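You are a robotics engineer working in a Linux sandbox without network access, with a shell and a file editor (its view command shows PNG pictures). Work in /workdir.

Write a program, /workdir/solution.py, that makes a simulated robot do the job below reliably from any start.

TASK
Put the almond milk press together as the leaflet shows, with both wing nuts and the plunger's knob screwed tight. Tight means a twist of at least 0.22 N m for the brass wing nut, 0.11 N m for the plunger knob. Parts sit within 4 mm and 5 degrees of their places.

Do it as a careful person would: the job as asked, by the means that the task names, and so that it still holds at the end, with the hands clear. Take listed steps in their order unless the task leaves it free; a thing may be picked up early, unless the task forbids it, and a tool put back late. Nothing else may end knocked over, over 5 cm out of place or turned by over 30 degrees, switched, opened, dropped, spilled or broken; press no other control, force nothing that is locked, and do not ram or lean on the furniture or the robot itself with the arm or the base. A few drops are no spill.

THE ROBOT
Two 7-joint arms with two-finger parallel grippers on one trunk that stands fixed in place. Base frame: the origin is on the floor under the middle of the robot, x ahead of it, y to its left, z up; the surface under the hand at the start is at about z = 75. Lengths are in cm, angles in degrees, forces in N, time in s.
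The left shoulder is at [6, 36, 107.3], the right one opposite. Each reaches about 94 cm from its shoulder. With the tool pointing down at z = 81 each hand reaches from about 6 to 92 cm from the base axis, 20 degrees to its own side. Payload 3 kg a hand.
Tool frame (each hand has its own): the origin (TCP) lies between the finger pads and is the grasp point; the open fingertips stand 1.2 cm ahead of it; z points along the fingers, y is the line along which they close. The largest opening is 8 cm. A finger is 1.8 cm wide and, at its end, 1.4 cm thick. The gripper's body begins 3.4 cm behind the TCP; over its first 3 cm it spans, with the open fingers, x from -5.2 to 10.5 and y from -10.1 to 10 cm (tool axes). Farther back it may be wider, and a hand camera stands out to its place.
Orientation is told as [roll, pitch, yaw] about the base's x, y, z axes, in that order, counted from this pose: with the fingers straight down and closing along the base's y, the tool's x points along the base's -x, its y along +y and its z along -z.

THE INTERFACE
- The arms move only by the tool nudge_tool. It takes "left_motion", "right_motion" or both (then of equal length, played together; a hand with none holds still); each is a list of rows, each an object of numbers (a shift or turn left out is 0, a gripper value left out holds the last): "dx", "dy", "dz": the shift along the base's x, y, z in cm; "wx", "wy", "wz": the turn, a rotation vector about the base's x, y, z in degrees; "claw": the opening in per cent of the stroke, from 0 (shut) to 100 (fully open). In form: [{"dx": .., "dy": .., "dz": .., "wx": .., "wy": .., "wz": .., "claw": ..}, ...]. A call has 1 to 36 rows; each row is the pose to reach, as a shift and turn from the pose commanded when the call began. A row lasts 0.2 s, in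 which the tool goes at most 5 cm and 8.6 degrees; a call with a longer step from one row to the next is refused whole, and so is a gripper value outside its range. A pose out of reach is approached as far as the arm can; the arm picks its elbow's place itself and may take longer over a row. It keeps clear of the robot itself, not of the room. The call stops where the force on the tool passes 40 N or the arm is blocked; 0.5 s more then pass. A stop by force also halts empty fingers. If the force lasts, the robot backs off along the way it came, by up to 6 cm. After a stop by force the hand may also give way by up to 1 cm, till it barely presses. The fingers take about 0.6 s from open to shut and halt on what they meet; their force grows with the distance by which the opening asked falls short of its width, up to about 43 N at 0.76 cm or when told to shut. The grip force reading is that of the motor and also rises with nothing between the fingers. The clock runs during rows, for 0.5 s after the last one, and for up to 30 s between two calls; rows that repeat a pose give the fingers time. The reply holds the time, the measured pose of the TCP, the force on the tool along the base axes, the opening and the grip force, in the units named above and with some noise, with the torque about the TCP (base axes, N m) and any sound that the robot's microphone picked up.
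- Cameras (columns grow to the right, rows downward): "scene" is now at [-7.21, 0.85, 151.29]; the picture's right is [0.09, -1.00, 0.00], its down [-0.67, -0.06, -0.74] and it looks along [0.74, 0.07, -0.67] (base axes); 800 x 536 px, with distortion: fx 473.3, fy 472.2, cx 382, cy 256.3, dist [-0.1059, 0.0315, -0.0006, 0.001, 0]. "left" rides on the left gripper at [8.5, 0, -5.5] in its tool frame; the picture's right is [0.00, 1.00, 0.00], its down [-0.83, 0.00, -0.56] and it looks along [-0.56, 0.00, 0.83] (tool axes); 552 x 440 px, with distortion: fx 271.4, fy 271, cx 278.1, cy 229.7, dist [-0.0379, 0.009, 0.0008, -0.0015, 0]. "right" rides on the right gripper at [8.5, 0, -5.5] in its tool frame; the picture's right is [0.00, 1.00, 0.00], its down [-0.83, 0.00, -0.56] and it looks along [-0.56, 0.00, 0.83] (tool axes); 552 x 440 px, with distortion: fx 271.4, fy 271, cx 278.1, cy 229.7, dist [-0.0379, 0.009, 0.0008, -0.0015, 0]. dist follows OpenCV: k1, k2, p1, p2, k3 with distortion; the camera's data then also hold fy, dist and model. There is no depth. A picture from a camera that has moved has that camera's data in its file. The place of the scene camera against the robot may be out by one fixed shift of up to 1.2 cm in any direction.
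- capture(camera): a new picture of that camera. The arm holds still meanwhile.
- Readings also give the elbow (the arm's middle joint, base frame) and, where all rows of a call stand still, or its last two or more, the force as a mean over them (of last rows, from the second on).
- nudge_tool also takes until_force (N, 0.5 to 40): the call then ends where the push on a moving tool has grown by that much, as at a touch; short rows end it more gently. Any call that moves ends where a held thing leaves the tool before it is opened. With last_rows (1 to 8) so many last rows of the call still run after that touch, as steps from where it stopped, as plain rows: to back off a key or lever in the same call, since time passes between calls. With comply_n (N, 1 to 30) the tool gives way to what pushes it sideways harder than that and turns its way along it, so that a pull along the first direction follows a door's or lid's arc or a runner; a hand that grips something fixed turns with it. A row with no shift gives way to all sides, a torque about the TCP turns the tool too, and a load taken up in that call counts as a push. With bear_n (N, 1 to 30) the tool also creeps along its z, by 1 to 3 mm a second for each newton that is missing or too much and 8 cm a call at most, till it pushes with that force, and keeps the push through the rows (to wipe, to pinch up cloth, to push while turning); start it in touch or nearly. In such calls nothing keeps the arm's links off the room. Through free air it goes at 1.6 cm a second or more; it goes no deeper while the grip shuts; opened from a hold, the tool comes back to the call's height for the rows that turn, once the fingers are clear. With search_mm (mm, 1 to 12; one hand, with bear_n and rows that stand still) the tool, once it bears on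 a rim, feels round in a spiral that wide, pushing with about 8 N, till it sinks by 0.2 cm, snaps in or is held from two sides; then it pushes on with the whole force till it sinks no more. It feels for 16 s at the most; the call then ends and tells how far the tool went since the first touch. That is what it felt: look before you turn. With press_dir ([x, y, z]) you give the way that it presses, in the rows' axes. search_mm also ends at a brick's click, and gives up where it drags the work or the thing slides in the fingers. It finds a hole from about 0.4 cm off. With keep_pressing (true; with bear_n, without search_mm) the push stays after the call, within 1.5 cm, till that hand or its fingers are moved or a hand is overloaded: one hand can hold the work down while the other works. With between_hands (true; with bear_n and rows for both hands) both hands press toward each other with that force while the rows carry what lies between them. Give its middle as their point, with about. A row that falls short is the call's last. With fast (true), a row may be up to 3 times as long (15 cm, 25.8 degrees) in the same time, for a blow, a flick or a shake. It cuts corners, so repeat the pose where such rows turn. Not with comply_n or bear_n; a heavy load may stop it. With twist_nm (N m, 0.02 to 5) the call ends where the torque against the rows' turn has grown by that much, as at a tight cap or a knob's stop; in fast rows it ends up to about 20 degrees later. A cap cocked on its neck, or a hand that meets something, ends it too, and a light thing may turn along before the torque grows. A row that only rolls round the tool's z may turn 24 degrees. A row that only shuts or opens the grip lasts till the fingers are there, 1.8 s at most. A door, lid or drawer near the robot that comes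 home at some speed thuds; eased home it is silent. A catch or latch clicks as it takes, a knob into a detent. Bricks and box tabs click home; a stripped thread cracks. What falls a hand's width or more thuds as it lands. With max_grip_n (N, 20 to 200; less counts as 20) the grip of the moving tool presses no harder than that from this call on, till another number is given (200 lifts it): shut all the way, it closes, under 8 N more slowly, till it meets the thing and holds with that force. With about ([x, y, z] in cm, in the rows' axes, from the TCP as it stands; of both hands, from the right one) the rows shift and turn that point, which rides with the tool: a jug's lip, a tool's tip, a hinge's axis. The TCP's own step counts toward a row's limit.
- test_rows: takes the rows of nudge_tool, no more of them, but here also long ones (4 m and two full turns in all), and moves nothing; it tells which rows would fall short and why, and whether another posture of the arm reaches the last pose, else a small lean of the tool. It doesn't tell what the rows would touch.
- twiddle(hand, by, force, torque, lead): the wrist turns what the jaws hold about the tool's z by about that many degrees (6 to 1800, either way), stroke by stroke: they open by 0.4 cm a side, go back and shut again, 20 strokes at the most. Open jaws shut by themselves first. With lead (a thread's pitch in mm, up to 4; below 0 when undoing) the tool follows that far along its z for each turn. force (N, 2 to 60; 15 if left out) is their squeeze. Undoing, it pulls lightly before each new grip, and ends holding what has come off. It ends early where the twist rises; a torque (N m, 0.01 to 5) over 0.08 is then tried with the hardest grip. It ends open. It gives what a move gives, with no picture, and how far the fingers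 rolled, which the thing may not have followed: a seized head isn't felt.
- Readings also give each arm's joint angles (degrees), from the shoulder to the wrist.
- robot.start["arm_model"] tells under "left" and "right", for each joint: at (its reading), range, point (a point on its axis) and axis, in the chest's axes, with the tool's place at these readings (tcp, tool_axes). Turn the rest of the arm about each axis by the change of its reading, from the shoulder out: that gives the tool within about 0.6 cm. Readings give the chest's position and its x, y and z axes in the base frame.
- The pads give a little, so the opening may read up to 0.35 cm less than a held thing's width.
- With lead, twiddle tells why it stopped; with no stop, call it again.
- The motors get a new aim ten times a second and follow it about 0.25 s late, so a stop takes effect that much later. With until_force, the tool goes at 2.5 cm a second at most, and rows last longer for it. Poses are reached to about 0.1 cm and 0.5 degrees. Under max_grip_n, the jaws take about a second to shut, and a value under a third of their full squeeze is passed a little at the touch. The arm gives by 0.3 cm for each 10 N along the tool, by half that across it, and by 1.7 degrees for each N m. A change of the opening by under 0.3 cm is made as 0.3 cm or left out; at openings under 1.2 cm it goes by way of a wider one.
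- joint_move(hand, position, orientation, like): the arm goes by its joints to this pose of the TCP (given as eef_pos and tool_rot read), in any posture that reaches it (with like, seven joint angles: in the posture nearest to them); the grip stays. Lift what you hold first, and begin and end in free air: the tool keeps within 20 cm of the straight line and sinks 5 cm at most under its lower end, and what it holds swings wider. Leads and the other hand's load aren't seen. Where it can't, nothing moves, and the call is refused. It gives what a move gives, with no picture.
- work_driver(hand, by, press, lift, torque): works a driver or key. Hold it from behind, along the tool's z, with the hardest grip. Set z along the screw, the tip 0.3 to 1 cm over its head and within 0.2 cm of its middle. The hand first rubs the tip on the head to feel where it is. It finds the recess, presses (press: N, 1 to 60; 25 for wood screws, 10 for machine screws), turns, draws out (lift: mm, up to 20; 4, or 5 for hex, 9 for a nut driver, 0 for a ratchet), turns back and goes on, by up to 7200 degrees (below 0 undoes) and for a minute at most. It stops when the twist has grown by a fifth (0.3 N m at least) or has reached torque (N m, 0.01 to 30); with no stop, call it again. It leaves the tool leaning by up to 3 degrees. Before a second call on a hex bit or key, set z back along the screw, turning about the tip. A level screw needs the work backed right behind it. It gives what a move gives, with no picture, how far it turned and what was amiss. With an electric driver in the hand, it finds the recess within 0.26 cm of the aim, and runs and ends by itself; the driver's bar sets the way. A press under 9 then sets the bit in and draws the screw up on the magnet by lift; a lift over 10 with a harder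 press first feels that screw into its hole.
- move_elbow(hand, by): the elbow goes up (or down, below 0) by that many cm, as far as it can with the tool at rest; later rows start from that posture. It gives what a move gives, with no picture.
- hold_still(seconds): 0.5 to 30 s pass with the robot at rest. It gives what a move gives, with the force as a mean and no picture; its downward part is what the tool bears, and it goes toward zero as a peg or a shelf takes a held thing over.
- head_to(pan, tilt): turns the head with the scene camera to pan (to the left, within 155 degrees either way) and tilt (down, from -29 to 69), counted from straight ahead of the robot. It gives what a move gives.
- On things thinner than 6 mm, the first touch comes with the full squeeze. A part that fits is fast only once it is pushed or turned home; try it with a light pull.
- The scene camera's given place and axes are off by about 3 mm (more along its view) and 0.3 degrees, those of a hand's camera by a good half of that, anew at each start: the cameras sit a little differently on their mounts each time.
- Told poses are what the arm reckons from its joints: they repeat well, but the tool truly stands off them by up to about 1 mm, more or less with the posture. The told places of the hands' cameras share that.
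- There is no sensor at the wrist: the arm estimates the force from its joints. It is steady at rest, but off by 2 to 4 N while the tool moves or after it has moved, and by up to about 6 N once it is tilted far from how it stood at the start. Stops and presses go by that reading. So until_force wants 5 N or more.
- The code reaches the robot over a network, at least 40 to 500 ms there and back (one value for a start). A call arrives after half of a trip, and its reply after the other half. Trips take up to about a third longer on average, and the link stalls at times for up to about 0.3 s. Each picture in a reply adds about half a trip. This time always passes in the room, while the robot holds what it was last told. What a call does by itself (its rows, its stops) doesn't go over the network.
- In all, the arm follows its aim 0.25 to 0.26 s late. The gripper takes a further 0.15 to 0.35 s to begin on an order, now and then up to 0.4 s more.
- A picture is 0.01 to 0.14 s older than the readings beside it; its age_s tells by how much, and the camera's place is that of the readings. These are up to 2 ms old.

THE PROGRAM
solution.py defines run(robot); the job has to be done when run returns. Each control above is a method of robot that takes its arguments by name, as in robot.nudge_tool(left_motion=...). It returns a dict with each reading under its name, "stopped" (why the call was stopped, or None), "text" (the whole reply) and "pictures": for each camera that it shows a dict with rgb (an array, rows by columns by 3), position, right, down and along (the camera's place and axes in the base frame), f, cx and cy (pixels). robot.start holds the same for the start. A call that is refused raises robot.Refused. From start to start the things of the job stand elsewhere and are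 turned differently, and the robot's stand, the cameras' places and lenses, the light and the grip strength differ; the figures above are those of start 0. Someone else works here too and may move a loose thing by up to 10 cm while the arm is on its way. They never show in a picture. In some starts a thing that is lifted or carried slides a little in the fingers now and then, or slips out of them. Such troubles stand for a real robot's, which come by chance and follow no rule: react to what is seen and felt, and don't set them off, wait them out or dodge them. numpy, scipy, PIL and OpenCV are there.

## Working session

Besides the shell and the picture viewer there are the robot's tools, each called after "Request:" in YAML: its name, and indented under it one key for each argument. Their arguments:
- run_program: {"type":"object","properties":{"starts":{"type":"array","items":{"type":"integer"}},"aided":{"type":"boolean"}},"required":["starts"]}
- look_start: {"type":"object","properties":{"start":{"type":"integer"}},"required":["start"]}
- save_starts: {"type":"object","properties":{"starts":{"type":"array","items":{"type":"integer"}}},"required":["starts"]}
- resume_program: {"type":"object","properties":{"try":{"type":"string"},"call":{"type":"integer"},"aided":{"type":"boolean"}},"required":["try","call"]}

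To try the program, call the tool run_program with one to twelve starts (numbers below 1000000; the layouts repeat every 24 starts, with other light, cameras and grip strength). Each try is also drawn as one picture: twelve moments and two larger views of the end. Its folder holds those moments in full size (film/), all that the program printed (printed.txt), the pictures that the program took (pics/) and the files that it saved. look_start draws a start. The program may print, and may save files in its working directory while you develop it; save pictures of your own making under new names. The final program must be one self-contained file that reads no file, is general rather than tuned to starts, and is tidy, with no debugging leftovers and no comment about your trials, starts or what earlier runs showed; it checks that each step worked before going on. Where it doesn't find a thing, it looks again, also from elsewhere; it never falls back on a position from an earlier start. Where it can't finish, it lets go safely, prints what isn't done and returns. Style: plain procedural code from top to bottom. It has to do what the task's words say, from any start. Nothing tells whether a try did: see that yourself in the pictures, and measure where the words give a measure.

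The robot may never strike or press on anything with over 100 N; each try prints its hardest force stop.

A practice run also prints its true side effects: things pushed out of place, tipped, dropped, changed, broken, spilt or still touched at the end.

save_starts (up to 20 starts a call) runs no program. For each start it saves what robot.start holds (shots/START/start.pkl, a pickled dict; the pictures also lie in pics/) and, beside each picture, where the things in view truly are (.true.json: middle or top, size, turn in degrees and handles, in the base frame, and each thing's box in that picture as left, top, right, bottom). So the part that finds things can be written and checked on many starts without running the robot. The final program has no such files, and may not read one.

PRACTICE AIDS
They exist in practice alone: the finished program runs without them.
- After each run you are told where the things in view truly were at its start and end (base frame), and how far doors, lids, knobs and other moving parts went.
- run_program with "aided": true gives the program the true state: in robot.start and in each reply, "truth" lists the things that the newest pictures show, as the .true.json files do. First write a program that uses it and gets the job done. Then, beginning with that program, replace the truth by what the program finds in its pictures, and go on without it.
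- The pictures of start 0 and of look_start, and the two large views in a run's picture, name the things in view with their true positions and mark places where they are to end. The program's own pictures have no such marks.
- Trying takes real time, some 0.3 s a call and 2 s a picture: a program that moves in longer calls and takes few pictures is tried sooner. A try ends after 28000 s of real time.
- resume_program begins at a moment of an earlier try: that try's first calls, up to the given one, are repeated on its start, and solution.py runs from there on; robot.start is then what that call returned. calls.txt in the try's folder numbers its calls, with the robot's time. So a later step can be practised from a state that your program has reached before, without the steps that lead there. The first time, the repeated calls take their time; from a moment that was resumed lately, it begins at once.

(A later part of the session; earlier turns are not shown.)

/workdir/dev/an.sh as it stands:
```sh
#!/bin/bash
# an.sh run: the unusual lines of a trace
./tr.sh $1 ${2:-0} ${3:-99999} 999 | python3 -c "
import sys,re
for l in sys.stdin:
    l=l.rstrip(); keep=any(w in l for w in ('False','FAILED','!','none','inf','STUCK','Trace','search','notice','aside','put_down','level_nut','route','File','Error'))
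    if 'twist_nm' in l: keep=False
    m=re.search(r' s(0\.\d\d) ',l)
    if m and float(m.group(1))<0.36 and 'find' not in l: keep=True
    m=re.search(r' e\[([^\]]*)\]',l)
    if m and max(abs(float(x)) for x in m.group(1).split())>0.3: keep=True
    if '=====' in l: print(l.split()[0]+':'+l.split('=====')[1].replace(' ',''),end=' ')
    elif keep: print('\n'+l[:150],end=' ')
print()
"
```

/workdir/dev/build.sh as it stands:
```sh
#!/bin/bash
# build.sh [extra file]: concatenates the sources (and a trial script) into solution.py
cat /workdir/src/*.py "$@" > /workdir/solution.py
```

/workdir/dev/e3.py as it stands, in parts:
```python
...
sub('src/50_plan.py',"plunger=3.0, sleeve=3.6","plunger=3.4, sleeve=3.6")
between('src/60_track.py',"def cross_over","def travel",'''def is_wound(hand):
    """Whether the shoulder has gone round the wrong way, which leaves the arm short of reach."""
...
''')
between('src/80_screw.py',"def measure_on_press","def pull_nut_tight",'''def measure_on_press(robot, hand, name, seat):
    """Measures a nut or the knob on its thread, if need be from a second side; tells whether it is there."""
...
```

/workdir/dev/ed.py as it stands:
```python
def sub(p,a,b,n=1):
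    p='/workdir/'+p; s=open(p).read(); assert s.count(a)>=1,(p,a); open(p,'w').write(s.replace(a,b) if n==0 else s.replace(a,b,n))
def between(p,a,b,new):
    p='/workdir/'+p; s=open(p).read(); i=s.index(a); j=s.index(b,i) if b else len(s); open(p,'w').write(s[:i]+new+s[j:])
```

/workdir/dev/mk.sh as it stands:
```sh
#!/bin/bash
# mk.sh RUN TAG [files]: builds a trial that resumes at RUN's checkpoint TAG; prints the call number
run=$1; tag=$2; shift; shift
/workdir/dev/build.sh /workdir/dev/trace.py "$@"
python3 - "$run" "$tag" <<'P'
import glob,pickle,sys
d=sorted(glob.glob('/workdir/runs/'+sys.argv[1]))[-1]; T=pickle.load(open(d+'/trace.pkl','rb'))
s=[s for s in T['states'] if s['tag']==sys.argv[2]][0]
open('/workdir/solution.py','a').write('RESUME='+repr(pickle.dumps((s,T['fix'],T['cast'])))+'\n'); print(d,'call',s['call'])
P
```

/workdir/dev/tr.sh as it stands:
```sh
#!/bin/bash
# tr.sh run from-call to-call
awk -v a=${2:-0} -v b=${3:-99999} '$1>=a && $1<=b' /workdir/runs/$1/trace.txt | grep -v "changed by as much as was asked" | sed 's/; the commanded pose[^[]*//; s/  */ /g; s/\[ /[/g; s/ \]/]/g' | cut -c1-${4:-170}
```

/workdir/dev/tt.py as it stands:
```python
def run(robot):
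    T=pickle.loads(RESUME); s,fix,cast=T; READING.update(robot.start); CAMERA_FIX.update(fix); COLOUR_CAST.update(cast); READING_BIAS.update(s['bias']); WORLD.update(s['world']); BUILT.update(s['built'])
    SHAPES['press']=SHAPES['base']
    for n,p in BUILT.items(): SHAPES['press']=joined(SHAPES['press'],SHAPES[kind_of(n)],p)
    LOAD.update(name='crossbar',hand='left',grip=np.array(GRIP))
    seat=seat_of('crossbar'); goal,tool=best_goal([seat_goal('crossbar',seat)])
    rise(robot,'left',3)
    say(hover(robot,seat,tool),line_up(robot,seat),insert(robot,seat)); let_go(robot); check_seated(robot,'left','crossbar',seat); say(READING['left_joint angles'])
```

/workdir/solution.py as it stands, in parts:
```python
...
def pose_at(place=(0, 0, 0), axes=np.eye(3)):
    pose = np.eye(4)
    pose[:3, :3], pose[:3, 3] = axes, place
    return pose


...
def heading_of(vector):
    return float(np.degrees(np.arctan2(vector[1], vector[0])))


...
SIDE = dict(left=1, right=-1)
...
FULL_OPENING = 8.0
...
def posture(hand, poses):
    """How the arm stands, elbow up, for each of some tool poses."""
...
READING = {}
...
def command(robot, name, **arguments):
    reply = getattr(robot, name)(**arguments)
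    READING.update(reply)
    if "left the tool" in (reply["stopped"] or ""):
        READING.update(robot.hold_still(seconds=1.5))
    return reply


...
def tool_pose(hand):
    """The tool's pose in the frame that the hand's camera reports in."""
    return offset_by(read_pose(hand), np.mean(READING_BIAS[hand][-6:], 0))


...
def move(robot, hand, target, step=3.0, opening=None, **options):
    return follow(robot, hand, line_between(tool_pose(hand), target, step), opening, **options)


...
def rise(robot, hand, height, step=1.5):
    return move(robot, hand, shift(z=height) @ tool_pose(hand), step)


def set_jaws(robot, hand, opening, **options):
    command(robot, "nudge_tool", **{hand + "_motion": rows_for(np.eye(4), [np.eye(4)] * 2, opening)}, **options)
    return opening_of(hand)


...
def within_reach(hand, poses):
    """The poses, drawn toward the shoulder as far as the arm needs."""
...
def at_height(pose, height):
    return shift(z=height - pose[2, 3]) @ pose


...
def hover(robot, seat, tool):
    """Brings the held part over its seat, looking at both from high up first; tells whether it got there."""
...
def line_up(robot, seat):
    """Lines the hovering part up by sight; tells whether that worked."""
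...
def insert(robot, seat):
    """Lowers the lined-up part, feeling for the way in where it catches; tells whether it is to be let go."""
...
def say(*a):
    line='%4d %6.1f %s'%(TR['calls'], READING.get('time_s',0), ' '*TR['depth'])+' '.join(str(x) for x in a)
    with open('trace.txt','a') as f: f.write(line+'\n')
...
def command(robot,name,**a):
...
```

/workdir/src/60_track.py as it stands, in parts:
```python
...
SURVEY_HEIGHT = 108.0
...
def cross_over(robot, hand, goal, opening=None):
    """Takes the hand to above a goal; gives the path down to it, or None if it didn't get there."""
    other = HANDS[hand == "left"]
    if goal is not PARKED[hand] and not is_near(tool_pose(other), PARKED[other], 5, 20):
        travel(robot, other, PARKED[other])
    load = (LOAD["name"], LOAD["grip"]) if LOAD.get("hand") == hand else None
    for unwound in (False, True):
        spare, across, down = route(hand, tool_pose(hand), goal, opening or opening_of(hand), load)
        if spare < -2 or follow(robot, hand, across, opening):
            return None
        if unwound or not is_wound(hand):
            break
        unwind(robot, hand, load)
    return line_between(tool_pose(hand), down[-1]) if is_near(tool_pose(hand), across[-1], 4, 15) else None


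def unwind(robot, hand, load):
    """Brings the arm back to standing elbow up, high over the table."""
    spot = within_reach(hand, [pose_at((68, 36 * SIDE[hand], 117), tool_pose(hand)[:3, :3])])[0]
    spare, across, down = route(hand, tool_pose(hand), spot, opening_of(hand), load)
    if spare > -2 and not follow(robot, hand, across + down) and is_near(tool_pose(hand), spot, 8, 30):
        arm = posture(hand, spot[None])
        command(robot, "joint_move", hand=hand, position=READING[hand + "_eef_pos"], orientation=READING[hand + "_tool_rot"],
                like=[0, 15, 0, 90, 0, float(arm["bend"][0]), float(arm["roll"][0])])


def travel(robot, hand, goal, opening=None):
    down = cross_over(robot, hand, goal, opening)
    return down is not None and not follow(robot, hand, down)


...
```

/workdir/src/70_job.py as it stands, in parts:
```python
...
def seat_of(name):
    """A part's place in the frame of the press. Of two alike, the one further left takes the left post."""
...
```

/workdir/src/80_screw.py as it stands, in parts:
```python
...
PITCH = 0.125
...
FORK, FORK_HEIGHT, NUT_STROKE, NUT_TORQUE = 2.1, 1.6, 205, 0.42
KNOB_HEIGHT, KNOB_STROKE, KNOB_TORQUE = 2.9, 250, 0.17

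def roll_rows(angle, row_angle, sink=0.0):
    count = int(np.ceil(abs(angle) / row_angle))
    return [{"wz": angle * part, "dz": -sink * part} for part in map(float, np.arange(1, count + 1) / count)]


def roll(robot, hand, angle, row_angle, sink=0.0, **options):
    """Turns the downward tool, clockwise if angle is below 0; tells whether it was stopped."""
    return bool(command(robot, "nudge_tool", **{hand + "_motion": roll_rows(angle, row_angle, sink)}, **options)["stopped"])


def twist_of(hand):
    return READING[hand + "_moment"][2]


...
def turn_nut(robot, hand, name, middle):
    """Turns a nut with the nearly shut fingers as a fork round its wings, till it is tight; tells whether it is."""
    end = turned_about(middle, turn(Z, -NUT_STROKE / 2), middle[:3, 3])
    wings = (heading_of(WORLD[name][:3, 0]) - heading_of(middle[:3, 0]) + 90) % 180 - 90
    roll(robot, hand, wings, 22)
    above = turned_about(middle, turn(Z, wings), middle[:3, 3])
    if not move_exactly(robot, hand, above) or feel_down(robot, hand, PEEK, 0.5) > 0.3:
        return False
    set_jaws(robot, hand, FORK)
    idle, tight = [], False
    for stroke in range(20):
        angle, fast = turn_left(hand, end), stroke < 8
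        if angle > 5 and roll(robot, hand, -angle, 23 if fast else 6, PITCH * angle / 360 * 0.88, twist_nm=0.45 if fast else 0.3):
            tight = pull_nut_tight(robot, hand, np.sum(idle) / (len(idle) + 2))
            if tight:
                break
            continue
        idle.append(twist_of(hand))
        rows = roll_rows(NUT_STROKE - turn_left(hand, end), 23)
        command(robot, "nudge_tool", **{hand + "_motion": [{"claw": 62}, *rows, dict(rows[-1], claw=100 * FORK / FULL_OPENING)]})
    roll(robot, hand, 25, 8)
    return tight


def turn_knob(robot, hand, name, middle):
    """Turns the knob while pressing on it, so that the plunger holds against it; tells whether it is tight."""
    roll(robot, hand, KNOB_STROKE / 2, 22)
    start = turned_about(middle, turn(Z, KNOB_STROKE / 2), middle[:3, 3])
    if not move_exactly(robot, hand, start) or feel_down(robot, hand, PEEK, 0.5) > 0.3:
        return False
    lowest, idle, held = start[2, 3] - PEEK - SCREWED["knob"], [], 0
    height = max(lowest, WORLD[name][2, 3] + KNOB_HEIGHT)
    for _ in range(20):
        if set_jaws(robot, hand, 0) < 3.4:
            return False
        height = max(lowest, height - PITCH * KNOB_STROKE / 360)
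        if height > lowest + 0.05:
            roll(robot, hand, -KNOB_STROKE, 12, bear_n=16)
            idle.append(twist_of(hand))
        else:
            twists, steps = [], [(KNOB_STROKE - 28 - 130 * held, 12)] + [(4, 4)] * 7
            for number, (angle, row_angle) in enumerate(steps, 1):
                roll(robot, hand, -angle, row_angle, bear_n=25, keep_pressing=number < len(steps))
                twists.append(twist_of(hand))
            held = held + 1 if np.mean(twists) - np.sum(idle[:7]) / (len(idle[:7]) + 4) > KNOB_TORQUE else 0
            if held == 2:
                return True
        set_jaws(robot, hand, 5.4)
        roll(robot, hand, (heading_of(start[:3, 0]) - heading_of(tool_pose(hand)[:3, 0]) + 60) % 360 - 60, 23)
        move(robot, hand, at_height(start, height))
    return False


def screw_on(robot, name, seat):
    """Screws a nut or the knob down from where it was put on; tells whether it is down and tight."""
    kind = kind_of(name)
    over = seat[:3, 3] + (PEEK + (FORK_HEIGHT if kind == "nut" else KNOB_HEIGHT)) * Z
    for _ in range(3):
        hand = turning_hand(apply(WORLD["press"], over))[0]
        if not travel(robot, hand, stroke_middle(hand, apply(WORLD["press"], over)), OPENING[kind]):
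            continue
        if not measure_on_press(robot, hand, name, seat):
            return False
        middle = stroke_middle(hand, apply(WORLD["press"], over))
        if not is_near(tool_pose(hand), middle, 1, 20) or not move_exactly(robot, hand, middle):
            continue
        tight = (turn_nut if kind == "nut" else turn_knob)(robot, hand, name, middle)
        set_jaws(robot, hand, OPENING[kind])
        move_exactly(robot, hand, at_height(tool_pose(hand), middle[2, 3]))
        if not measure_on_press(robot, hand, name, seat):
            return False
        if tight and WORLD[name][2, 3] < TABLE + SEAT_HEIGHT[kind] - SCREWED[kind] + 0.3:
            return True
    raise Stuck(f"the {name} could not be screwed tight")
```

```bash
cd /workdir/dev; cat > e4.py <<'E'
from ed import *
between('src/60_track.py',"def unwind","def travel",'''def unwind(robot, hand):
    """Draws the hand back, and brings the arm to standing elbow up again, high over the table."""
    rise(robot, hand, max(SURVEY_HEIGHT - tool_pose(hand)[2, 3], 0), 3.0)
    back, ahead = within_reach(hand, [pose_at((x, 36 * SIDE[hand], 117), tool_pose(hand)[:3, :3]) for x in (45, 68)])
    if not move(robot, hand, back) and tool_pose(hand)[2, 3] > SURVEY_HEIGHT:
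        arm = posture(hand, ahead[None])
        command(robot, "joint_move", hand=hand, position=ahead[:3, 3].tolist(), orientation=READING[hand + "_tool_rot"],
                like=[0, 15, 0, 90, 0, float(arm["bend"][0]), float(arm["roll"][0])])


''')
sub('src/60_track.py',"unwind(robot, hand, load)","unwind(robot, hand)")
sub('dev/tt.py',"    say(hover(robot,seat,tool),line_up(robot,seat),insert(robot,seat)); let_go","    if not (hover(robot,seat,tool) and line_up(robot,seat) and insert(robot,seat)): return\n    let_go")
E
python3 e4.py; ./mk.sh 023_start0 crossbar /workdir/dev/tt.py; python3 - <<'E'
import pickle
T=pickle.load(open('/workdir/runs/023_start0/trace.pkl','rb')); l=[l for l in T['looks'] if l['call']==270][0]
open('/workdir/solution.py','a').write('GRIP='+repr(l['load']['grip'].tolist())+'\n')
E
```

```text
/workdir/runs/023_start0 call 254
```

Request:
resume_program:
  try: "023_start0"
  call: 273

```text
start 0: the program ran to its end; ended at 522 s after 19 calls; force stops 0; side effects: none; picture: runs/026_start0/film.png
truly, at the start (base frame, cm): press base middle [75.0, 5.0, 84.0], turned -90.0 degrees; milk bowl middle [80.6, 27.7, 78.2], turned -90.0 degrees; white sieve stand middle [66.0, 27.3, 77.0], turned 0.0 degrees; sieve disc middle [66.1, -44.5, 75.8], turned 88.0 degrees; perforated cylinder middle [87.5, -21.1, 79.7], turned 116.0 degrees; plunger middle [60.3, -11.0, 83.9], turned 165.0 degrees; walnut crossbar middle [67.0, 52.5, 76.4], turned 158.0 degrees; black spacer sleeve middle [76.8, 38.0, 82.4], turned -90.0 degrees; black spacer sleeve middle [74.4, -26.1, 82.4], turned -86.0 degrees; plunger knob middle [61.5, -33.4, 77.8], turned -41.0 degrees; brass wing nut middle [81.7, 49.4, 75.9], turned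 78.0 degrees; brass wing nut middle [84.9, 1.0, 75.8], turned 143.0 degrees; drying board middle [73.8, 34.5, 76.5], turned -90.0 degrees; drying board middle [74.8, -25.6, 76.5], turned -86.0 degrees
truly, at the end (base frame, cm): press base middle [72.9, 6.2, 84.0], turned -90.0 degrees; milk bowl middle [73.1, 6.2, 79.4], turned -93.0 degrees; white sieve stand middle [72.9, 6.3, 78.6], turned -61.0 degrees; perforated cylinder middle [72.9, 6.4, 82.7], turned 125.0 degrees; plunger middle [72.9, 6.4, 87.4], turned -34.0 degrees; walnut crossbar middle [72.9, 6.3, 90.8], turned 89.0 degrees; black spacer sleeve middle [73.0, 14.1, 83.6], turned -106.0 degrees; black spacer sleeve middle [72.8, -1.6, 83.6], turned 150.0 degrees; plunger knob middle [61.5, -33.4, 77.8], turned -41.0 degrees; brass wing nut middle [66.6, 42.4, 76.7], turned 129.0 degrees; press leaflet middle [105.4, 2.9, 88.3], turned -92.0 degrees; drying board middle [74.8, -25.6, 76.5], turned -86.0 degrees; drying board middle [73.8, 34.5, 76.5], turned -90.0 degrees; lid middle [103.5, 32.5, 84.9], turned -75.0 degrees
```

```bash
cd /workdir/dev; ./tr.sh 026_start0 0 9999 170; ./mk.sh 023_start1 "screw knob"; cat > tt.py <<'E'
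def trial(robot):
    screw_on(robot,'knob',seat_of('knob'))
E
./mk.sh 023_start1 "screw knob" /workdir/dev/tt.py
```

```text
 0 491.7 best_goal final True left [73. 2.4 91.4] slant 0 span 66 swing -0 bend 61 roll -64
 1 492.5 ! joints nudge_tool left [163.9 -74.5 -92.6 70.3 -74.2 92.6 -36.6] [37.59, 36.61, 115.4]
 1 492.5 short left hand : row 1 (row 1: joint 1 at its end (1 is at the shoulder); short by 0.8 cm and 0.0 degrees)
 2 493.5 short left hand : row 1 (row 1: joint 1 at its end (1 is at the shoulder); short by 0.4 cm and 0.0 degrees)
 3 494.4 short left hand : row 1 (row 1: joint 1 at its end (1 is at the shoulder); short by 2.1 cm and 0.0 degrees)
 5 501.9 ! joints joint_move left [-2.3 10.5 2.3 90.4 0.2 79. -90.2] [19.9, 36.2, 136.89]
 5 501.9 unwind -> None
 7 505.7 measure_load True s0.86 w3.54 crossbar@[65. 6.2 116.1] t2 grip [3.72 -0.01 0.81 0.04 0. -1.]
 7 505.7 locate_press True s0.86 press@[73. 6.1 84.1] t0 yaw 89.3
 7 505.7 measure_rod [0.18 -0.06 0.]
 10 510.3 measure_load True s0.83 w3.54 crossbar@[73.1 6.4 97.1] t1 grip [3.73 -0. 0.82 0.04 -0.01 -1.]
 16 519.5 feel_down of 4.00 short 0.39 F[-0.3, 1.4, -0.6] stop
 16 519.5 insert -> True
 19 522.2 locate_press True s0.59 press@[72.9 6.1 84.1] t0 yaw 89.6
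 19 522.2 check_seated True s0.75 crossbar@[73. 6.3 90.8] t0 off [0.12 -0.02 0.]
 19 522.2 [19.3, 44.9, 11.6, 69.0, -10.6, 68.4, -58.8]
/workdir/runs/023_start1 call 527
/workdir/runs/023_start1 call 527
```

Request:
resume_program:
  try: "023_start1"
  call: 527

```text
start 1: the program ran to its end; ended at 1359 s after 77 calls; force stops 0; side effects: none; picture: runs/027_start1/film.png
truly, at the start (base frame, cm): press base middle [70.0, -5.0, 84.0], turned -90.0 degrees; milk bowl middle [81.2, 13.4, 78.2], turned 6.0 degrees; white sieve stand middle [61.0, 17.3, 77.0], turned 0.0 degrees; sieve disc middle [82.5, -39.3, 76.8], turned -175.0 degrees; perforated cylinder middle [56.1, -9.1, 78.7], turned -121.0 degrees; plunger middle [76.6, -28.2, 84.4], turned 93.0 degrees; walnut crossbar middle [68.8, 35.5, 76.8], turned 0.0 degrees; black spacer sleeve middle [71.8, 28.0, 82.4], turned -90.0 degrees; black spacer sleeve middle [68.3, -35.0, 82.4], turned -90.0 degrees; plunger knob middle [63.6, -53.5, 76.8], turned 55.0 degrees; brass wing nut middle [56.2, 8.0, 75.8], turned 81.0 degrees; brass wing nut middle [66.7, -18.9, 75.7], turned -156.0 degrees; drying board middle [68.8, -34.5, 76.5], turned -90.0 degrees; drying board middle [68.8, 24.5, 76.5], turned -90.0 degrees
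truly, at the end (base frame, cm): press base middle [69.9, -4.9, 84.0], turned -90.0 degrees; milk bowl middle [69.9, -4.9, 79.4], turned -28.0 degrees; white sieve stand middle [70.0, -4.9, 78.6], turned -124.0 degrees; sieve disc middle [70.0, -4.9, 79.6], turned -10.0 degrees; perforated cylinder middle [70.0, -4.9, 82.7], turned 160.0 degrees; plunger middle [70.0, -4.9, 87.4], turned -126.0 degrees; walnut crossbar middle [69.9, -5.0, 90.8], turned -90.0 degrees; black spacer sleeve middle [69.9, 2.9, 83.6], turned 114.0 degrees; black spacer sleeve middle [70.0, -12.8, 83.6], turned 7.0 degrees; plunger knob middle [70.0, -4.9, 96.4], turned 132.0 degrees; brass wing nut middle [69.9, 2.9, 92.6], turned -36.0 degrees; brass wing nut middle [70.0, -12.7, 92.6], turned 171.0 degrees; press leaflet middle [99.0, -5.0, 88.3], turned -90.0 degrees; drying board middle [68.8, 24.5, 76.5], turned -90.0 degrees; drying board middle [68.8, -34.5, 76.5], turned -90.0 degrees; lid middle [98.5, 22.5, 84.9], turned -75.0 degrees
```

```bash
cd /workdir/dev; ./tr.sh 027_start1 0 9999 120
```

```text
 530 1199.1 locate_press True s0.54 press@[69.8 -4.9 84.1] t0 yaw 90.5
 530 1199.1 measure_on_press True s0.68 knob@[69.7 -4.8 97.1] t2 z 95.37
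 539 1213.7 set_jaws 0.0 w 3.82 z 98.33 Fz -0.9 Mz 0.25
 540 1218.7 roll -250 Mz 0.36 g 33.4 w 3.82 Fz 17.3 z 98.14
 541 1220.6 set_jaws 5.4 w 5.41 z 98.15 Fz -1.6 Mz 0.28
 544 1226.9 set_jaws 0.0 w 3.80 z 98.23 Fz -2.6 Mz 0.21
 545 1232.0 roll -250 Mz 0.19 g 32.9 w 3.82 Fz 17.4 z 98.05
 546 1234.0 set_jaws 5.4 w 5.41 z 98.04 Fz -0.7 Mz 0.03
 549 1240.5 set_jaws 0.0 w 3.82 z 98.08 Fz -2.0 Mz 0.29
 550 1245.5 roll -250 Mz 0.24 g 33.1 w 3.82 Fz 14.6 z 97.92
 551 1247.8 set_jaws 5.4 w 5.41 z 97.93 Fz -2.6 Mz 0.23
 554 1254.1 set_jaws 0.0 w 3.82 z 97.98 Fz -1.1 Mz 0.14
 555 1259.2 roll -250 Mz 0.13 g 33.1 w 3.82 Fz 15.5 z 97.80
 556 1261.3 set_jaws 5.4 w 5.41 z 97.81 Fz -1.9 Mz 0.16
 559 1267.6 set_jaws 0.0 w 3.82 z 97.91 Fz -2.1 Mz 0.29
 560 1272.6 roll -250 Mz 0.09 g 32.8 w 3.82 Fz 14.7 z 97.75
 561 1274.7 set_jaws 5.4 w 5.41 z 97.76 Fz -2.6 Mz 0.04
 564 1281.2 set_jaws 0.0 w 3.82 z 97.85 Fz -1.4 Mz 0.15
 565 1286.2 roll -250 Mz 0.20 g 32.8 w 3.82 Fz 17.3 z 97.65
 566 1288.3 set_jaws 5.4 w 5.41 z 97.66 Fz -1.4 Mz 0.21
 569 1294.5 set_jaws 0.0 w 3.80 z 97.83 Fz -3.2 Mz 0.21
 570 1299.6 roll -250 Mz 0.21 g 32.9 w 3.80 Fz 16.1 z 97.64
 571 1301.7 set_jaws 5.4 w 5.41 z 97.65 Fz -1.9 Mz 0.24
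 574 1308.1 set_jaws 0.0 w 3.80 z 97.69 Fz -2.9 Mz 0.20
 575 1313.1 roll -250 Mz 0.26 g 32.9 w 3.80 Fz 17.9 z 97.46
 576 1315.2 set_jaws 5.4 w 5.41 z 97.41 Fz -0.2 Mz 0.38
 579 1321.6 set_jaws 0.0 w 3.82 z 97.54 Fz -3.0 Mz 0.26
 580 1326.3 roll -222 Mz 0.48 g 32.6 w 3.82 Fz 20.3 z 96.82
 581 1327.4 roll -4 Mz 0.32 g 33.4 w 3.82 Fz 21.1 z 96.59
 582 1328.4 roll -4 Mz 0.33 g 33.1 w 3.82 Fz 21.0 z 96.42
 583 1329.5 roll -4 Mz 0.61 g 33.1 w 3.85 Fz 22.4 z 96.29
 584 1330.6 roll -4 Mz 0.52 g 33.2 w 3.85 Fz 24.5 z 96.28
 585 1331.6 roll -4 Mz 0.58 g 32.8 w 3.85 Fz 23.1 z 96.28
 586 1332.7 roll -4 Mz 0.66 g 32.7 w 3.85 Fz 24.9 z 96.28
 587 1333.7 roll -4 Mz 0.40 g 33.3 w 3.85 Fz 24.6 z 96.28
 588 1336.3 set_jaws 5.4 w 5.36 z 96.30 Fz -2.8 Mz 0.18
 591 1342.1 set_jaws 0.0 w 3.82 z 97.17 Fz -0.5 Mz 0.25
 592 1344.5 roll -92 Mz 0.37 g 32.6 w 3.82 Fz 23.2 z 96.77
 593 1345.6 roll -4 Mz 0.37 g 32.9 w 3.82 Fz 22.1 z 96.52
 594 1346.6 roll -4 Mz 0.48 g 33.2 w 3.85 Fz 21.0 z 96.42
 595 1347.6 roll -4 Mz 0.51 g 32.9 w 3.85 Fz 25.0 z 96.39
 596 1348.7 roll -4 Mz 0.69 g 33.1 w 3.85 Fz 25.8 z 96.39
 597 1349.8 roll -4 Mz 0.56 g 33.1 w 3.85 Fz 23.1 z 96.39
 598 1350.9 roll -4 Mz 0.60 g 32.9 w 3.85 Fz 25.4 z 96.38
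 599 1352.0 roll -4 Mz 0.53 g 33.1 w 3.85 Fz 24.9 z 96.38
 600 1354.5 set_jaws 5.8 w 5.85 z 96.41 Fz 0.6 Mz 0.35
 604 1358.1 locate_press True s0.57 press@[69.8 -4.8 84.1] t0 yaw 90.5
 604 1358.1 measure_on_press True s0.75 knob@[69.8 -4.9 96.4] t1 z 94.64
 604 1358.1 screw_on -> True
```

```bash
cd /workdir/dev; cat > e5.py <<'E'
from ed import *
sub('src/80_screw.py',"KNOB_HEIGHT, KNOB_STROKE, KNOB_TORQUE = 2.9, 250, 0.17","KNOB_HEIGHT, KNOB_STROKE, KNOB_TORQUE = 2.9, 250, 0.12")
between('src/80_screw.py',"    for _ in range(20):\n        if set_jaws(robot, hand, 0) < 3.4","def screw_on",'''    for _ in range(20):
        if set_jaws(robot, hand, 0) < 3.4:
            return False
        idle.append(twist_of(hand))
        push = float(np.clip(0.7 * READING[hand + "_gripper_force"], 16, 20))
        height = max(lowest, height - PITCH * KNOB_STROKE / 360)
        if height > lowest + 0.05:
            roll(robot, hand, -KNOB_STROKE, 12, bear_n=16)
        else:
            twists, steps = [], [(KNOB_STROKE - 28 - 130 * held, 12)] + [(4, 4)] * 7
            for number, (angle, row_angle) in enumerate(steps, 1):
                roll(robot, hand, -angle, row_angle, bear_n=push, keep_pressing=number < len(steps))
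                twists.append(twist_of(hand))
            held = held + 1 if np.mean(twists) - np.mean(idle) > KNOB_TORQUE else 0
            if held == 2:
                return True
        set_jaws(robot, hand, 5.4)
        idle.append(twist_of(hand))
        # After pressing, the arm still aims lower than it stands, so it is lifted as it turns back.
        rows = roll_rows((heading_of(start[:3, 0]) - heading_of(tool_pose(hand)[:3, 0]) + 60) % 360 - 60, 23)
        command(robot, "nudge_tool", **{hand + "_motion": [dict(row, dz=1.5) for row in [{}, *rows]]})
        move(robot, hand, at_height(start, height))
    return False


''')
sub('src/80_screw.py',"np.sum(idle) / (len(idle) + 2)","np.sum(idle) / (len(idle) + 1)")
sub('src/80_screw.py',"""dict(rows[-1], claw=100 * FORK / FULL_OPENING)]})
""","""dict(rows[-1], claw=100 * FORK / FULL_OPENING)]})
        idle.append(twist_of(hand))
""")
E
python3 e5.py; ./build.sh /workdir/dev/trace.py; python3 -c "import ast;ast.parse(open('/workdir/solution.py').read())"
```

```text
(no output)
```

Request:
run_program:
  starts: [10,11,12,13,14,15,16,17]
  aided: true

```text
start 10: the program ran to its end; ended at 1187 s after 556 calls; force stops 0; side effects: none; picture: runs/028_start10/film.png
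truly, at the start (base frame, cm): press base middle [75.6, 4.4, 84.0], turned -91.0 degrees; milk bowl middle [80.6, 27.7, 78.2], turned -90.0 degrees; white sieve stand middle [67.4, 22.9, 77.0], turned -26.0 degrees; sieve disc middle [60.2, 1.6, 75.8], turned -47.0 degrees; perforated cylinder middle [58.0, -14.3, 79.3], turned 39.0 degrees; plunger middle [83.5, -37.8, 84.4], turned -170.0 degrees; walnut crossbar middle [69.0, 52.4, 76.3], turned 16.0 degrees; black spacer sleeve middle [76.8, 38.0, 82.4], turned -90.0 degrees; black spacer sleeve middle [74.7, -25.4, 82.4], turned -84.0 degrees; plunger knob middle [64.7, -30.6, 77.8], turned -131.0 degrees; brass wing nut middle [58.3, 36.6, 75.8], turned -4.0 degrees; brass wing nut middle [72.3, -14.2, 76.8], turned -116.0 degrees; drying board middle [75.1, -24.8, 76.5], turned -84.0 degrees; drying board middle [73.8, 34.5, 76.5], turned -90.0 degrees
truly, at the end (base frame, cm): press base middle [75.6, 4.3, 84.0], turned -92.0 degrees; milk bowl middle [75.7, 4.3, 79.4], turned -144.0 degrees; white sieve stand middle [75.7, 4.3, 78.6], turned -65.0 degrees; perforated cylinder middle [75.7, 4.3, 82.7], turned 146.0 degrees; plunger middle [75.7, 4.3, 87.4], turned 33.0 degrees; walnut crossbar middle [75.6, 4.3, 90.8], turned -92.0 degrees; black spacer sleeve middle [75.8, 12.1, 83.6], turned -42.0 degrees; black spacer sleeve middle [75.4, -3.5, 83.6], turned -119.0 degrees; plunger knob middle [75.7, 4.3, 96.4], turned 104.0 degrees; brass wing nut middle [75.9, 12.1, 92.6], turned -28.0 degrees; brass wing nut middle [75.4, -3.4, 92.6], turned 150.0 degrees
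The press is put together.

start 11: the program ran to its end; ended at 706 s after 318 calls; force stops 0; side effects: none; picture: runs/028_start11/film.png
truly, at the start (base frame, cm): press base middle [69.3, -15.6, 84.0], turned -85.0 degrees; milk bowl middle [75.6, 7.7, 78.2], turned -90.0 degrees; white sieve stand middle [59.1, 4.6, 77.0], turned 179.0 degrees; sieve disc middle [78.6, -61.3, 76.4], turned 102.0 degrees; perforated cylinder middle [66.5, -37.8, 79.7], turned 119.0 degrees; plunger middle [86.9, -47.5, 83.9], turned 86.0 degrees; walnut crossbar middle [68.8, 25.5, 76.8], turned 0.0 degrees; black spacer sleeve middle [71.8, 18.0, 82.4], turned -90.0 degrees; black spacer sleeve middle [68.1, -45.9, 82.4], turned -87.0 degrees; plunger knob middle [55.6, -27.5, 76.8], turned 161.0 degrees; brass wing nut middle [63.9, 32.4, 75.8], turned 82.0 degrees; brass wing nut middle [59.3, -54.0, 76.8], turned 164.0 degrees; drying board middle [68.8, 14.5, 76.5], turned -90.0 degrees; drying board middle [68.5, -45.4, 76.5], turned -87.0 degrees
truly, at the end (base frame, cm): press base middle [69.4, -15.6, 84.0], turned -85.0 degrees; milk bowl middle [69.4, -15.7, 79.4], turned -131.0 degrees; white sieve stand middle [69.5, -15.7, 78.6], turned -115.0 degrees; perforated cylinder middle [69.4, -15.7, 82.7], turned 124.0 degrees; plunger middle [69.4, -15.7, 87.4], turned -123.0 degrees; walnut crossbar middle [69.4, -15.6, 90.8], turned -84.0 degrees; black spacer sleeve middle [68.6, -7.8, 83.6], turned 34.0 degrees; black spacer sleeve middle [70.1, -23.4, 83.6], turned -3.0 degrees; plunger knob middle [55.6, -27.5, 76.8], turned 161.0 degrees; brass wing nut middle [63.9, 32.4, 75.8], turned 82.0 degrees; brass wing nut middle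 [59.3, -54.0, 76.8], turned 164.0 degrees; drying board middle [68.5, -45.4, 76.5], turned -87.0 degrees
Stopped: the nut 1 would not go into its place. Not done: nut 1, nut 2, knob.

start 12: the program ran to its end; ended at 1171 s after 588 calls; force stops 0; side effects: none; picture: runs/028_start12/film.png
truly, at the start (base frame, cm): press base middle [70.4, -5.0, 84.0], turned -92.0 degrees; milk bowl middle [80.5, 28.8, 78.2], turned 94.0 degrees; white sieve stand middle [56.0, 14.6, 77.0], turned -85.0 degrees; sieve disc middle [56.3, -20.6, 76.8], turned -118.0 degrees; perforated cylinder middle [78.3, -30.0, 79.7], turned 72.0 degrees; plunger middle [75.5, -52.9, 83.8], turned 87.0 degrees; walnut crossbar middle [66.6, 44.0, 75.8], turned -18.0 degrees; black spacer sleeve middle [71.8, 28.0, 82.4], turned -90.0 degrees; black spacer sleeve middle [68.0, -34.7, 82.4], turned -95.0 degrees; plunger knob middle [66.2, -53.5, 76.8], turned -21.0 degrees; brass wing nut middle [51.9, 4.2, 75.8], turned 94.0 degrees; brass wing nut middle [52.8, -39.9, 76.0], turned 80.0 degrees; drying board middle [68.5, -34.3, 76.5], turned -95.0 degrees; drying board middle [68.8, 24.5, 76.5], turned -90.0 degrees
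truly, at the end (base frame, cm): press base middle [71.1, -4.7, 84.0], turned -97.0 degrees; milk bowl middle [71.1, -4.6, 79.4], turned -12.0 degrees; white sieve stand middle [71.2, -4.6, 78.6], turned -130.0 degrees; perforated cylinder middle [71.1, -4.6, 82.7], turned 124.0 degrees; plunger middle [71.1, -4.7, 87.4], turned -69.0 degrees; walnut crossbar middle [71.0, -4.7, 90.8], turned -97.0 degrees; black spacer sleeve middle [72.0, 3.0, 83.6], turned 126.0 degrees; black spacer sleeve middle [70.1, -12.4, 83.6], turned -124.0 degrees; plunger knob middle [71.1, -4.7, 96.4], turned 37.0 degrees; brass wing nut middle [72.0, 3.0, 92.6], turned 26.0 degrees; brass wing nut middle [70.1, -12.5, 92.6], turned 157.0 degrees
The press is put together.

start 13: the program ran to its end; ended at 968 s after 495 calls; force stops 0; side effects: none; picture: runs/028_start13/film.png
truly, at the start (base frame, cm): press base middle [70.5, -5.5, 84.0], turned -92.0 degrees; milk bowl middle [80.9, 17.3, 78.2], turned -172.0 degrees; white sieve stand middle [57.6, 13.8, 77.0], turned -72.0 degrees; sieve disc middle [66.0, -23.0, 76.8], turned -61.0 degrees; perforated cylinder middle [83.6, -37.9, 79.7], turned -143.0 degrees; plunger middle [72.7, -46.0, 84.4], turned 86.0 degrees; walnut crossbar middle [74.6, 42.2, 75.8], turned 0.0 degrees; black spacer sleeve middle [71.8, 28.0, 82.4], turned -90.0 degrees; black spacer sleeve middle [69.2, -35.0, 82.4], turned -89.0 degrees; plunger knob middle [81.6, -25.4, 77.8], turned -7.0 degrees; brass wing nut middle [53.3, 32.4, 75.9], turned 158.0 degrees; brass wing nut middle [58.3, -49.3, 75.9], turned -159.0 degrees; drying board middle [68.8, 24.5, 76.5], turned -90.0 degrees; drying board middle [69.7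, -34.5, 76.5], turned -89.0 degrees; lid middle [98.5, 22.5, 84.9], turned -75.0 degrees; carob jar middle [98.5, 22.5, 80.1], turned -75.0 degrees
truly, at the end (base frame, cm): press base middle [70.4, -5.5, 84.0], turned -94.0 degrees; milk bowl middle [70.4, -5.5, 79.4], turned 150.0 degrees; white sieve stand middle [70.5, -5.5, 78.6], turned -67.0 degrees; perforated cylinder middle [70.5, -5.6, 82.7], turned -39.0 degrees; plunger middle [70.5, -5.6, 87.4], turned -48.0 degrees; walnut crossbar middle [70.4, -5.6, 90.8], turned -94.0 degrees; black spacer sleeve middle [71.0, 2.2, 83.6], turned 138.0 degrees; black spacer sleeve middle [69.9, -13.3, 83.6], turned -113.0 degrees; plunger knob middle [70.5, -5.6, 96.4], turned 85.0 degrees; brass wing nut middle [70.9, 2.2, 92.6], turned -44.0 degrees; brass wing nut middle [70.0, -13.3, 92.6], turned 168.0 degrees
The press is put together.

start 14: the program ran to its end; ended at 837 s after 422 calls; force stops 0; side effects: none; picture: runs/028_start14/film.png
truly, at the start (base frame, cm): press base middle [65.5, -5.6, 84.0], turned -99.0 degrees; milk bowl middle [76.0, 15.1, 78.2], turned -4.0 degrees; white sieve stand middle [60.2, 12.7, 77.0], turned -14.0 degrees; sieve disc middle [50.5, -25.7, 76.8], turned 174.0 degrees; perforated cylinder middle [67.0, -23.2, 79.7], turned 81.0 degrees; plunger middle [82.2, -38.7, 83.9], turned -57.0 degrees; walnut crossbar middle [69.6, 43.1, 76.3], turned -19.0 degrees; black spacer sleeve middle [66.8, 28.0, 82.4], turned -90.0 degrees; black spacer sleeve middle [63.5, -36.5, 82.4], turned -81.0 degrees; plunger knob middle [53.3, -44.7, 77.8], turned 124.0 degrees; brass wing nut middle [48.5, -1.6, 75.8], turned 73.0 degrees; brass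 wing nut middle [68.4, -50.8, 75.8], turned -8.0 degrees; drying board middle [63.8, 24.5, 76.5], turned -90.0 degrees; drying board middle [63.9, -35.9, 76.5], turned -81.0 degrees; lid middle [93.5, 22.5, 84.9], turned -75.0 degrees; carob jar middle [93.5, 22.5, 80.1], turned -75.0 degrees
truly, at the end (base frame, cm): press base middle [65.5, -5.6, 84.0], turned -99.0 degrees; milk bowl middle [65.5, -5.5, 79.4], turned -19.0 degrees; white sieve stand middle [65.6, -5.4, 78.6], turned -128.0 degrees; perforated cylinder middle [65.6, -5.4, 82.7], turned 87.0 degrees; plunger middle [65.6, -5.4, 87.4], turned 107.0 degrees; walnut crossbar middle [65.6, -5.5, 90.8], turned -99.0 degrees; black spacer sleeve middle [66.7, 2.2, 83.6], turned -31.0 degrees; black spacer sleeve middle [64.3, -13.3, 83.6], turned -63.0 degrees; brass wing nut middle [66.7, 2.1, 92.6], turned -46.0 degrees; brass wing nut middle [64.3, -13.3, 92.6], turned -169.0 degrees; drying board middle [63.9, -35.9, 76.5], turned -81.0 degrees
Stopped: the knob is lost. Not done: knob.

start 15: the program ran to its end; ended at 994 s after 508 calls; force stops 0; side effects: none; picture: runs/028_start15/film.png
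truly, at the start (base frame, cm): press base middle [70.0, 0.0, 84.0], turned -90.0 degrees; milk bowl middle [76.5, 18.0, 78.2], turned -96.0 degrees; white sieve stand middle [62.5, 18.1, 77.0], turned 82.0 degrees; sieve disc middle [56.5, -14.2, 76.6], turned -78.0 degrees; perforated cylinder middle [56.5, -48.4, 78.7], turned 18.0 degrees; plunger middle [74.7, -40.1, 84.4], turned 92.0 degrees; walnut crossbar middle [75.2, 47.3, 76.3], turned -166.0 degrees; black spacer sleeve middle [71.0, 32.7, 82.4], turned -92.0 degrees; black spacer sleeve middle [68.3, -30.0, 82.4], turned -90.0 degrees; plunger knob middle [75.1, -22.6, 77.8], turned 97.0 degrees; brass wing nut middle [51.7, 35.8, 75.8], turned -114.0 degrees; brass wing nut middle [61.5, -34.8, 76.8], turned 32.0 degrees; drying board middle [67.8, 29.3, 76.5], turned -92.0 degrees; drying board middle [68.8, -29.5, 76.5], turned -90.0 degrees
truly, at the end (base frame, cm): press base middle [70.0, -0.1, 84.0], turned -91.0 degrees; milk bowl middle [70.1, -0.1, 79.4], turned -63.0 degrees; white sieve stand middle [70.0, -0.1, 78.6], turned 55.0 degrees; perforated cylinder middle [70.0, -0.1, 82.7], turned -4.0 degrees; plunger middle [70.0, -0.1, 87.4], turned 165.0 degrees; walnut crossbar middle [69.9, -0.2, 90.8], turned 88.0 degrees; black spacer sleeve middle [70.2, 7.7, 83.6], turned 117.0 degrees; black spacer sleeve middle [69.7, -7.9, 83.6], turned -176.0 degrees; plunger knob middle [70.0, -0.1, 96.4], turned -52.0 degrees; brass wing nut middle [70.2, 7.7, 92.6], turned -44.0 degrees; brass wing nut middle [69.8, -7.9, 92.6], turned 166.0 degrees
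The press is put together.

start 16: the program ran to its end; ended at 277 s after 151 calls; force stops 0; side effects: none; picture: runs/028_start16/film.png
truly, at the start (base frame, cm): press base middle [75.3, -14.2, 84.0], turned -87.0 degrees; milk bowl middle [86.8, 5.8, 78.2], turned 82.0 degrees; white sieve stand middle [59.7, 3.7, 77.0], turned 19.0 degrees; sieve disc middle [64.0, -34.4, 76.8], turned -8.0 degrees; perforated cylinder middle [87.6, -32.3, 79.4], turned -90.0 degrees; plunger middle [71.1, -54.8, 84.4], turned -100.0 degrees; walnut crossbar middle [65.7, 30.8, 75.8], turned -1.0 degrees; black spacer sleeve middle [76.8, 18.0, 82.4], turned -90.0 degrees; black spacer sleeve middle [73.5, -46.3, 82.4], turned -84.0 degrees; plunger knob middle [57.2, -45.3, 76.8], turned -163.0 degrees; brass wing nut middle [60.0, -4.6, 75.8], turned -6.0 degrees; brass wing nut middle [82.5, -56.8, 76.8], turned 106.0 degrees; drying board middle [73.8, 14.5, 76.5], turned -90.0 degrees; drying board middle [73.9, -45.7, 76.5], turned -84.0 degrees
truly, at the end (base frame, cm): press base middle [75.3, -14.2, 84.0], turned -87.0 degrees; milk bowl middle [75.2, -14.2, 79.4], turned 94.0 degrees; white sieve stand middle [75.1, -14.3, 78.6], turned 64.0 degrees; sieve disc middle [75.2, -14.3, 79.6], turned -46.0 degrees; perforated cylinder middle [89.4, -25.2, 78.7], turned -72.0 degrees; plunger middle [71.1, -54.8, 84.4], turned -100.0 degrees; walnut crossbar middle [65.7, 30.8, 75.8], turned -1.0 degrees; black spacer sleeve middle [76.8, 18.0, 82.4], turned -90.0 degrees; black spacer sleeve middle [73.5, -46.3, 82.4], turned -84.0 degrees; plunger knob middle [57.2, -45.3, 76.8], turned -163.0 degrees; brass wing nut middle [60.0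, -4.6, 75.8], turned -6.0 degrees; brass wing nut middle [82.5, -56.8, 76.8], turned 106.0 degrees
Stopped: found no way to take the cylinder. Not done: cylinder, plunger, sleeve 1, sleeve 2, crossbar, nut 1, nut 2, knob.

start 17: the program ran to its end; ended at 1343 s after 564 calls; force stops 1, the hardest at 40 N; side effects: none; picture: runs/028_start17/film.png
truly, at the start (base frame, cm): press base middle [65.6, -4.4, 84.0], turned -98.0 degrees; milk bowl middle [69.8, 17.6, 78.2], turned -92.0 degrees; white sieve stand middle [49.4, 6.2, 76.0], turned -38.0 degrees; sieve disc middle [58.7, -43.6, 76.8], turned -174.0 degrees; perforated cylinder middle [77.3, -25.4, 79.7], turned -43.0 degrees; plunger middle [73.0, -53.7, 83.8], turned 124.0 degrees; walnut crossbar middle [63.6, 35.6, 76.8], turned -2.0 degrees; black spacer sleeve middle [66.3, 28.0, 82.4], turned -92.0 degrees; black spacer sleeve middle [64.8, -36.2, 82.4], turned -89.0 degrees; plunger knob middle [48.7, -15.2, 76.8], turned 4.0 degrees; brass wing nut middle [72.1, 27.6, 76.8], turned 42.0 degrees; brass wing nut middle [66.9, -31.6, 76.8], turned 111.0 degrees; drying board middle [63.2, 24.6, 76.5], turned -92.0 degrees; lid middle [93.5, 22.5, 84.9], turned -75.0 degrees; drying board middle [65.3, -35.7, 76.5], turned -89.0 degrees; carob jar middle [93.5, 22.5, 80.1], turned -75.0 degrees
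truly, at the end (base frame, cm): press base middle [62.0, -2.4, 84.0], turned -127.0 degrees; milk bowl middle [61.9, -2.4, 79.4], turned 143.0 degrees; white sieve stand middle [61.9, -2.3, 78.6], turned -162.0 degrees; perforated cylinder middle [62.0, -2.3, 82.7], turned 13.0 degrees; plunger middle [62.0, -2.3, 87.4], turned -126.0 degrees; walnut crossbar middle [61.9, -2.3, 90.8], turned -127.0 degrees; black spacer sleeve middle [66.7, 3.9, 83.6], turned -160.0 degrees; black spacer sleeve middle [57.3, -8.6, 83.6], turned -57.0 degrees; plunger knob middle [62.0, -2.3, 96.4], turned 153.0 degrees; brass wing nut middle [66.7, 3.8, 92.6], turned -14.0 degrees; brass wing nut middle [57.2, -8.6, 92.6], turned 165.0 degrees; drying board middle [65.3, -35.7, 76.5], turned -89.0 degrees
The press is put together.
```

```bash
cd /workdir/dev; for s in 11 14 16; do echo "#### $s"; ./an.sh 028_start$s | head -42; done
```

```text
#### 11
12:bowl 37:stand 
 50 116.8 measure_load True s0.30 w0.73 stand@[69.3 -15.6 97.9] t0 e[0.01 0.02 0.04] T0 grip [0.03 0. 0.5 0.01 0. -1.] 60:disc 83:cylinder 106:plunger 130:sleeve1 158:sleeve2 185:crossbar 
 188 398.6 ! joints nudge_tool left [125.6 -48.1 -93.5 90.3 -42.9 94.7 -110.8] [26.58, 50.6, 127.99] 
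 191 404.9 ! joints nudge_tool left [85.4 -60.5 -54.9 122.6 -38.5 107.2 -137.4] [10.72, 61.61, 127.0] 
 192 408.7 ! joints joint_move left [-7.2 20.1 9. 75.3 -2.6 96.2 -178.5] [24.5, 36.98, 134.19] 
 218 474.2 ! left {'bear_n': 10, 'search_mm': 3, 'press_dir': [0, 0, -1]} [] F [0.6, 2.6, 6.7] z 97.28 
 221 487.9 ! left {'bear_n': 10, 'search_mm': 3, 'press_dir': [0, 0, -1]} stopped in row 3 (left hand): it sank and bears again, or is held from two s 
 224 504.4 ! left {'bear_n': 10, 'search_mm': 3, 'press_dir': [0, 0, -1]} stopped in row 3 (left hand): it sank and bears again, or is held from two s 228:nut1 
 228 509.2 best_pick nut 1 cost inf - goals 1 
 232 527.0 best_pick nut 1 cost inf - goals 1 
 237 539.0 take -> False 
 237 539.0 best_pick nut 1 cost inf - goals 1 
 239 553.2 best_pick nut 1 cost inf - goals 1 
 244 563.9 take -> False 
 244 563.9 best_pick nut 1 cost inf - goals 1 
 251 585.0 take -> False 
 259 602.4 take -> False 
 266 614.5 take -> False 
 273 626.0 take -> False 
 280 637.3 take -> False 
 287 648.8 take -> False 
 294 660.2 take -> False 
 301 671.7 take -> False 
 308 683.5 take -> False 
 315 695.4 take -> False 
#### 14
12:bowl 37:stand 65:disc 92:cylinder 118:plunger 142:sleeve1 166:sleeve2 192:crossbar 
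 217 376.6 ! left {'bear_n': 10, 'search_mm': 3, 'press_dir': [0, 0, -1]} stopped in row 3 (left hand): it sank and bears again, or is held from two s 221:nut1 298:nut2 
 309 592.7 take -> False 383:knob 
 396 797.5 ! joints nudge_tool right [104. -16.3 -93.7 124.8 -18.7 58.2 -46.6] [16.31, -43.09, 137.5] 
 396 797.5 ! right {} stopped in row 16 (right hand): the held thing left the tool['heard: thud, thud'] F [1.6, -1.2, -0.8] z 101.26 
 396 797.5 cross_over FAILED at right [58.2 -29.2 101.2] slant 3 span 47 swing 0 bend 56 roll -60 for right [65.6 -5.6 101.3] slant 3 span 59 swing -3 
 396 797.5 hover -> False 
 397 800.8 ! joints nudge_tool right [56.4 -26.5 -53.8 132.7 -23.5 65.8 15.6] [6.21, -47.79, 137.8] 
 418 825.2 find knob none 
#### 16
12:bowl 37:stand 63:disc 86:cylinder 
 97 193.7 ! right {} stopped in row 5 (right hand): the held thing left the tool[] F [1.4, -1.1, 0.3] z 86.52 
 103 202.0 search -> None 
 107 212.0 locate True s0.53 cylinder@[98.5 -31.6 78.9] t90 e[9.1 -6.36 0.18] T0 
 107 212.0 best_pick cylinder cost inf - goals 1 
 107 212.0 best_pick cylinder cost inf - goals 5 
 113 225.8 locate True s0.51 cylinder@[97.8 -32. 79.6] t96 e[8.39 -6.84 0.95] T0 
 113 225.8 best_pick cylinder cost inf - goals 1 
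 113 225.8 best_pick cylinder cost inf - goals 5 
 119 234.6 locate True s0.50 cylinder@[97.8 -32. 79.6] t96 e[8.38 -6.85 0.95] T0 
 119 234.6 best_pick cylinder cost inf - goals 1 
 119 234.6 best_pick cylinder cost inf - goals 5 
 125 242.0 locate True s0.52 cylinder@[97.8 -32.1 79.6] t96 e[8.38 -6.85 0.95] T0 
 125 242.0 best_pick cylinder cost inf - goals 1 
 125 242.0 best_pick cylinder cost inf - goals 5 
 131 249.4 locate True s0.50 cylinder@[97.8 -32.1 79.6] t95 e[8.36 -6.85 0.95] T0 
 131 249.4 best_pick cylinder cost inf - goals 1 
 131 249.4 best_pick cylinder cost inf - goals 5 
 137 256.7 locate True s0.52 cylinder@[97.8 -32.1 79.6] t95 e[8.38 -6.87 0.95] T0 
 137 256.7 best_pick cylinder cost inf - goals 1 
 137 256.7 best_pick cylinder cost inf - goals 5 
 143 263.6 locate True s0.50 cylinder@[97.8 -32.1 79.6] t96 e[8.39 -6.85 0.95] T0 
 143 263.6 best_pick cylinder cost inf - goals 1 
 143 263.6 best_pick cylinder cost inf - goals 5 
 149 270.7 locate True s0.51 cylinder@[97.8 -32. 79.6] t95 e[8.39 -6.83 0.95] T0 
```

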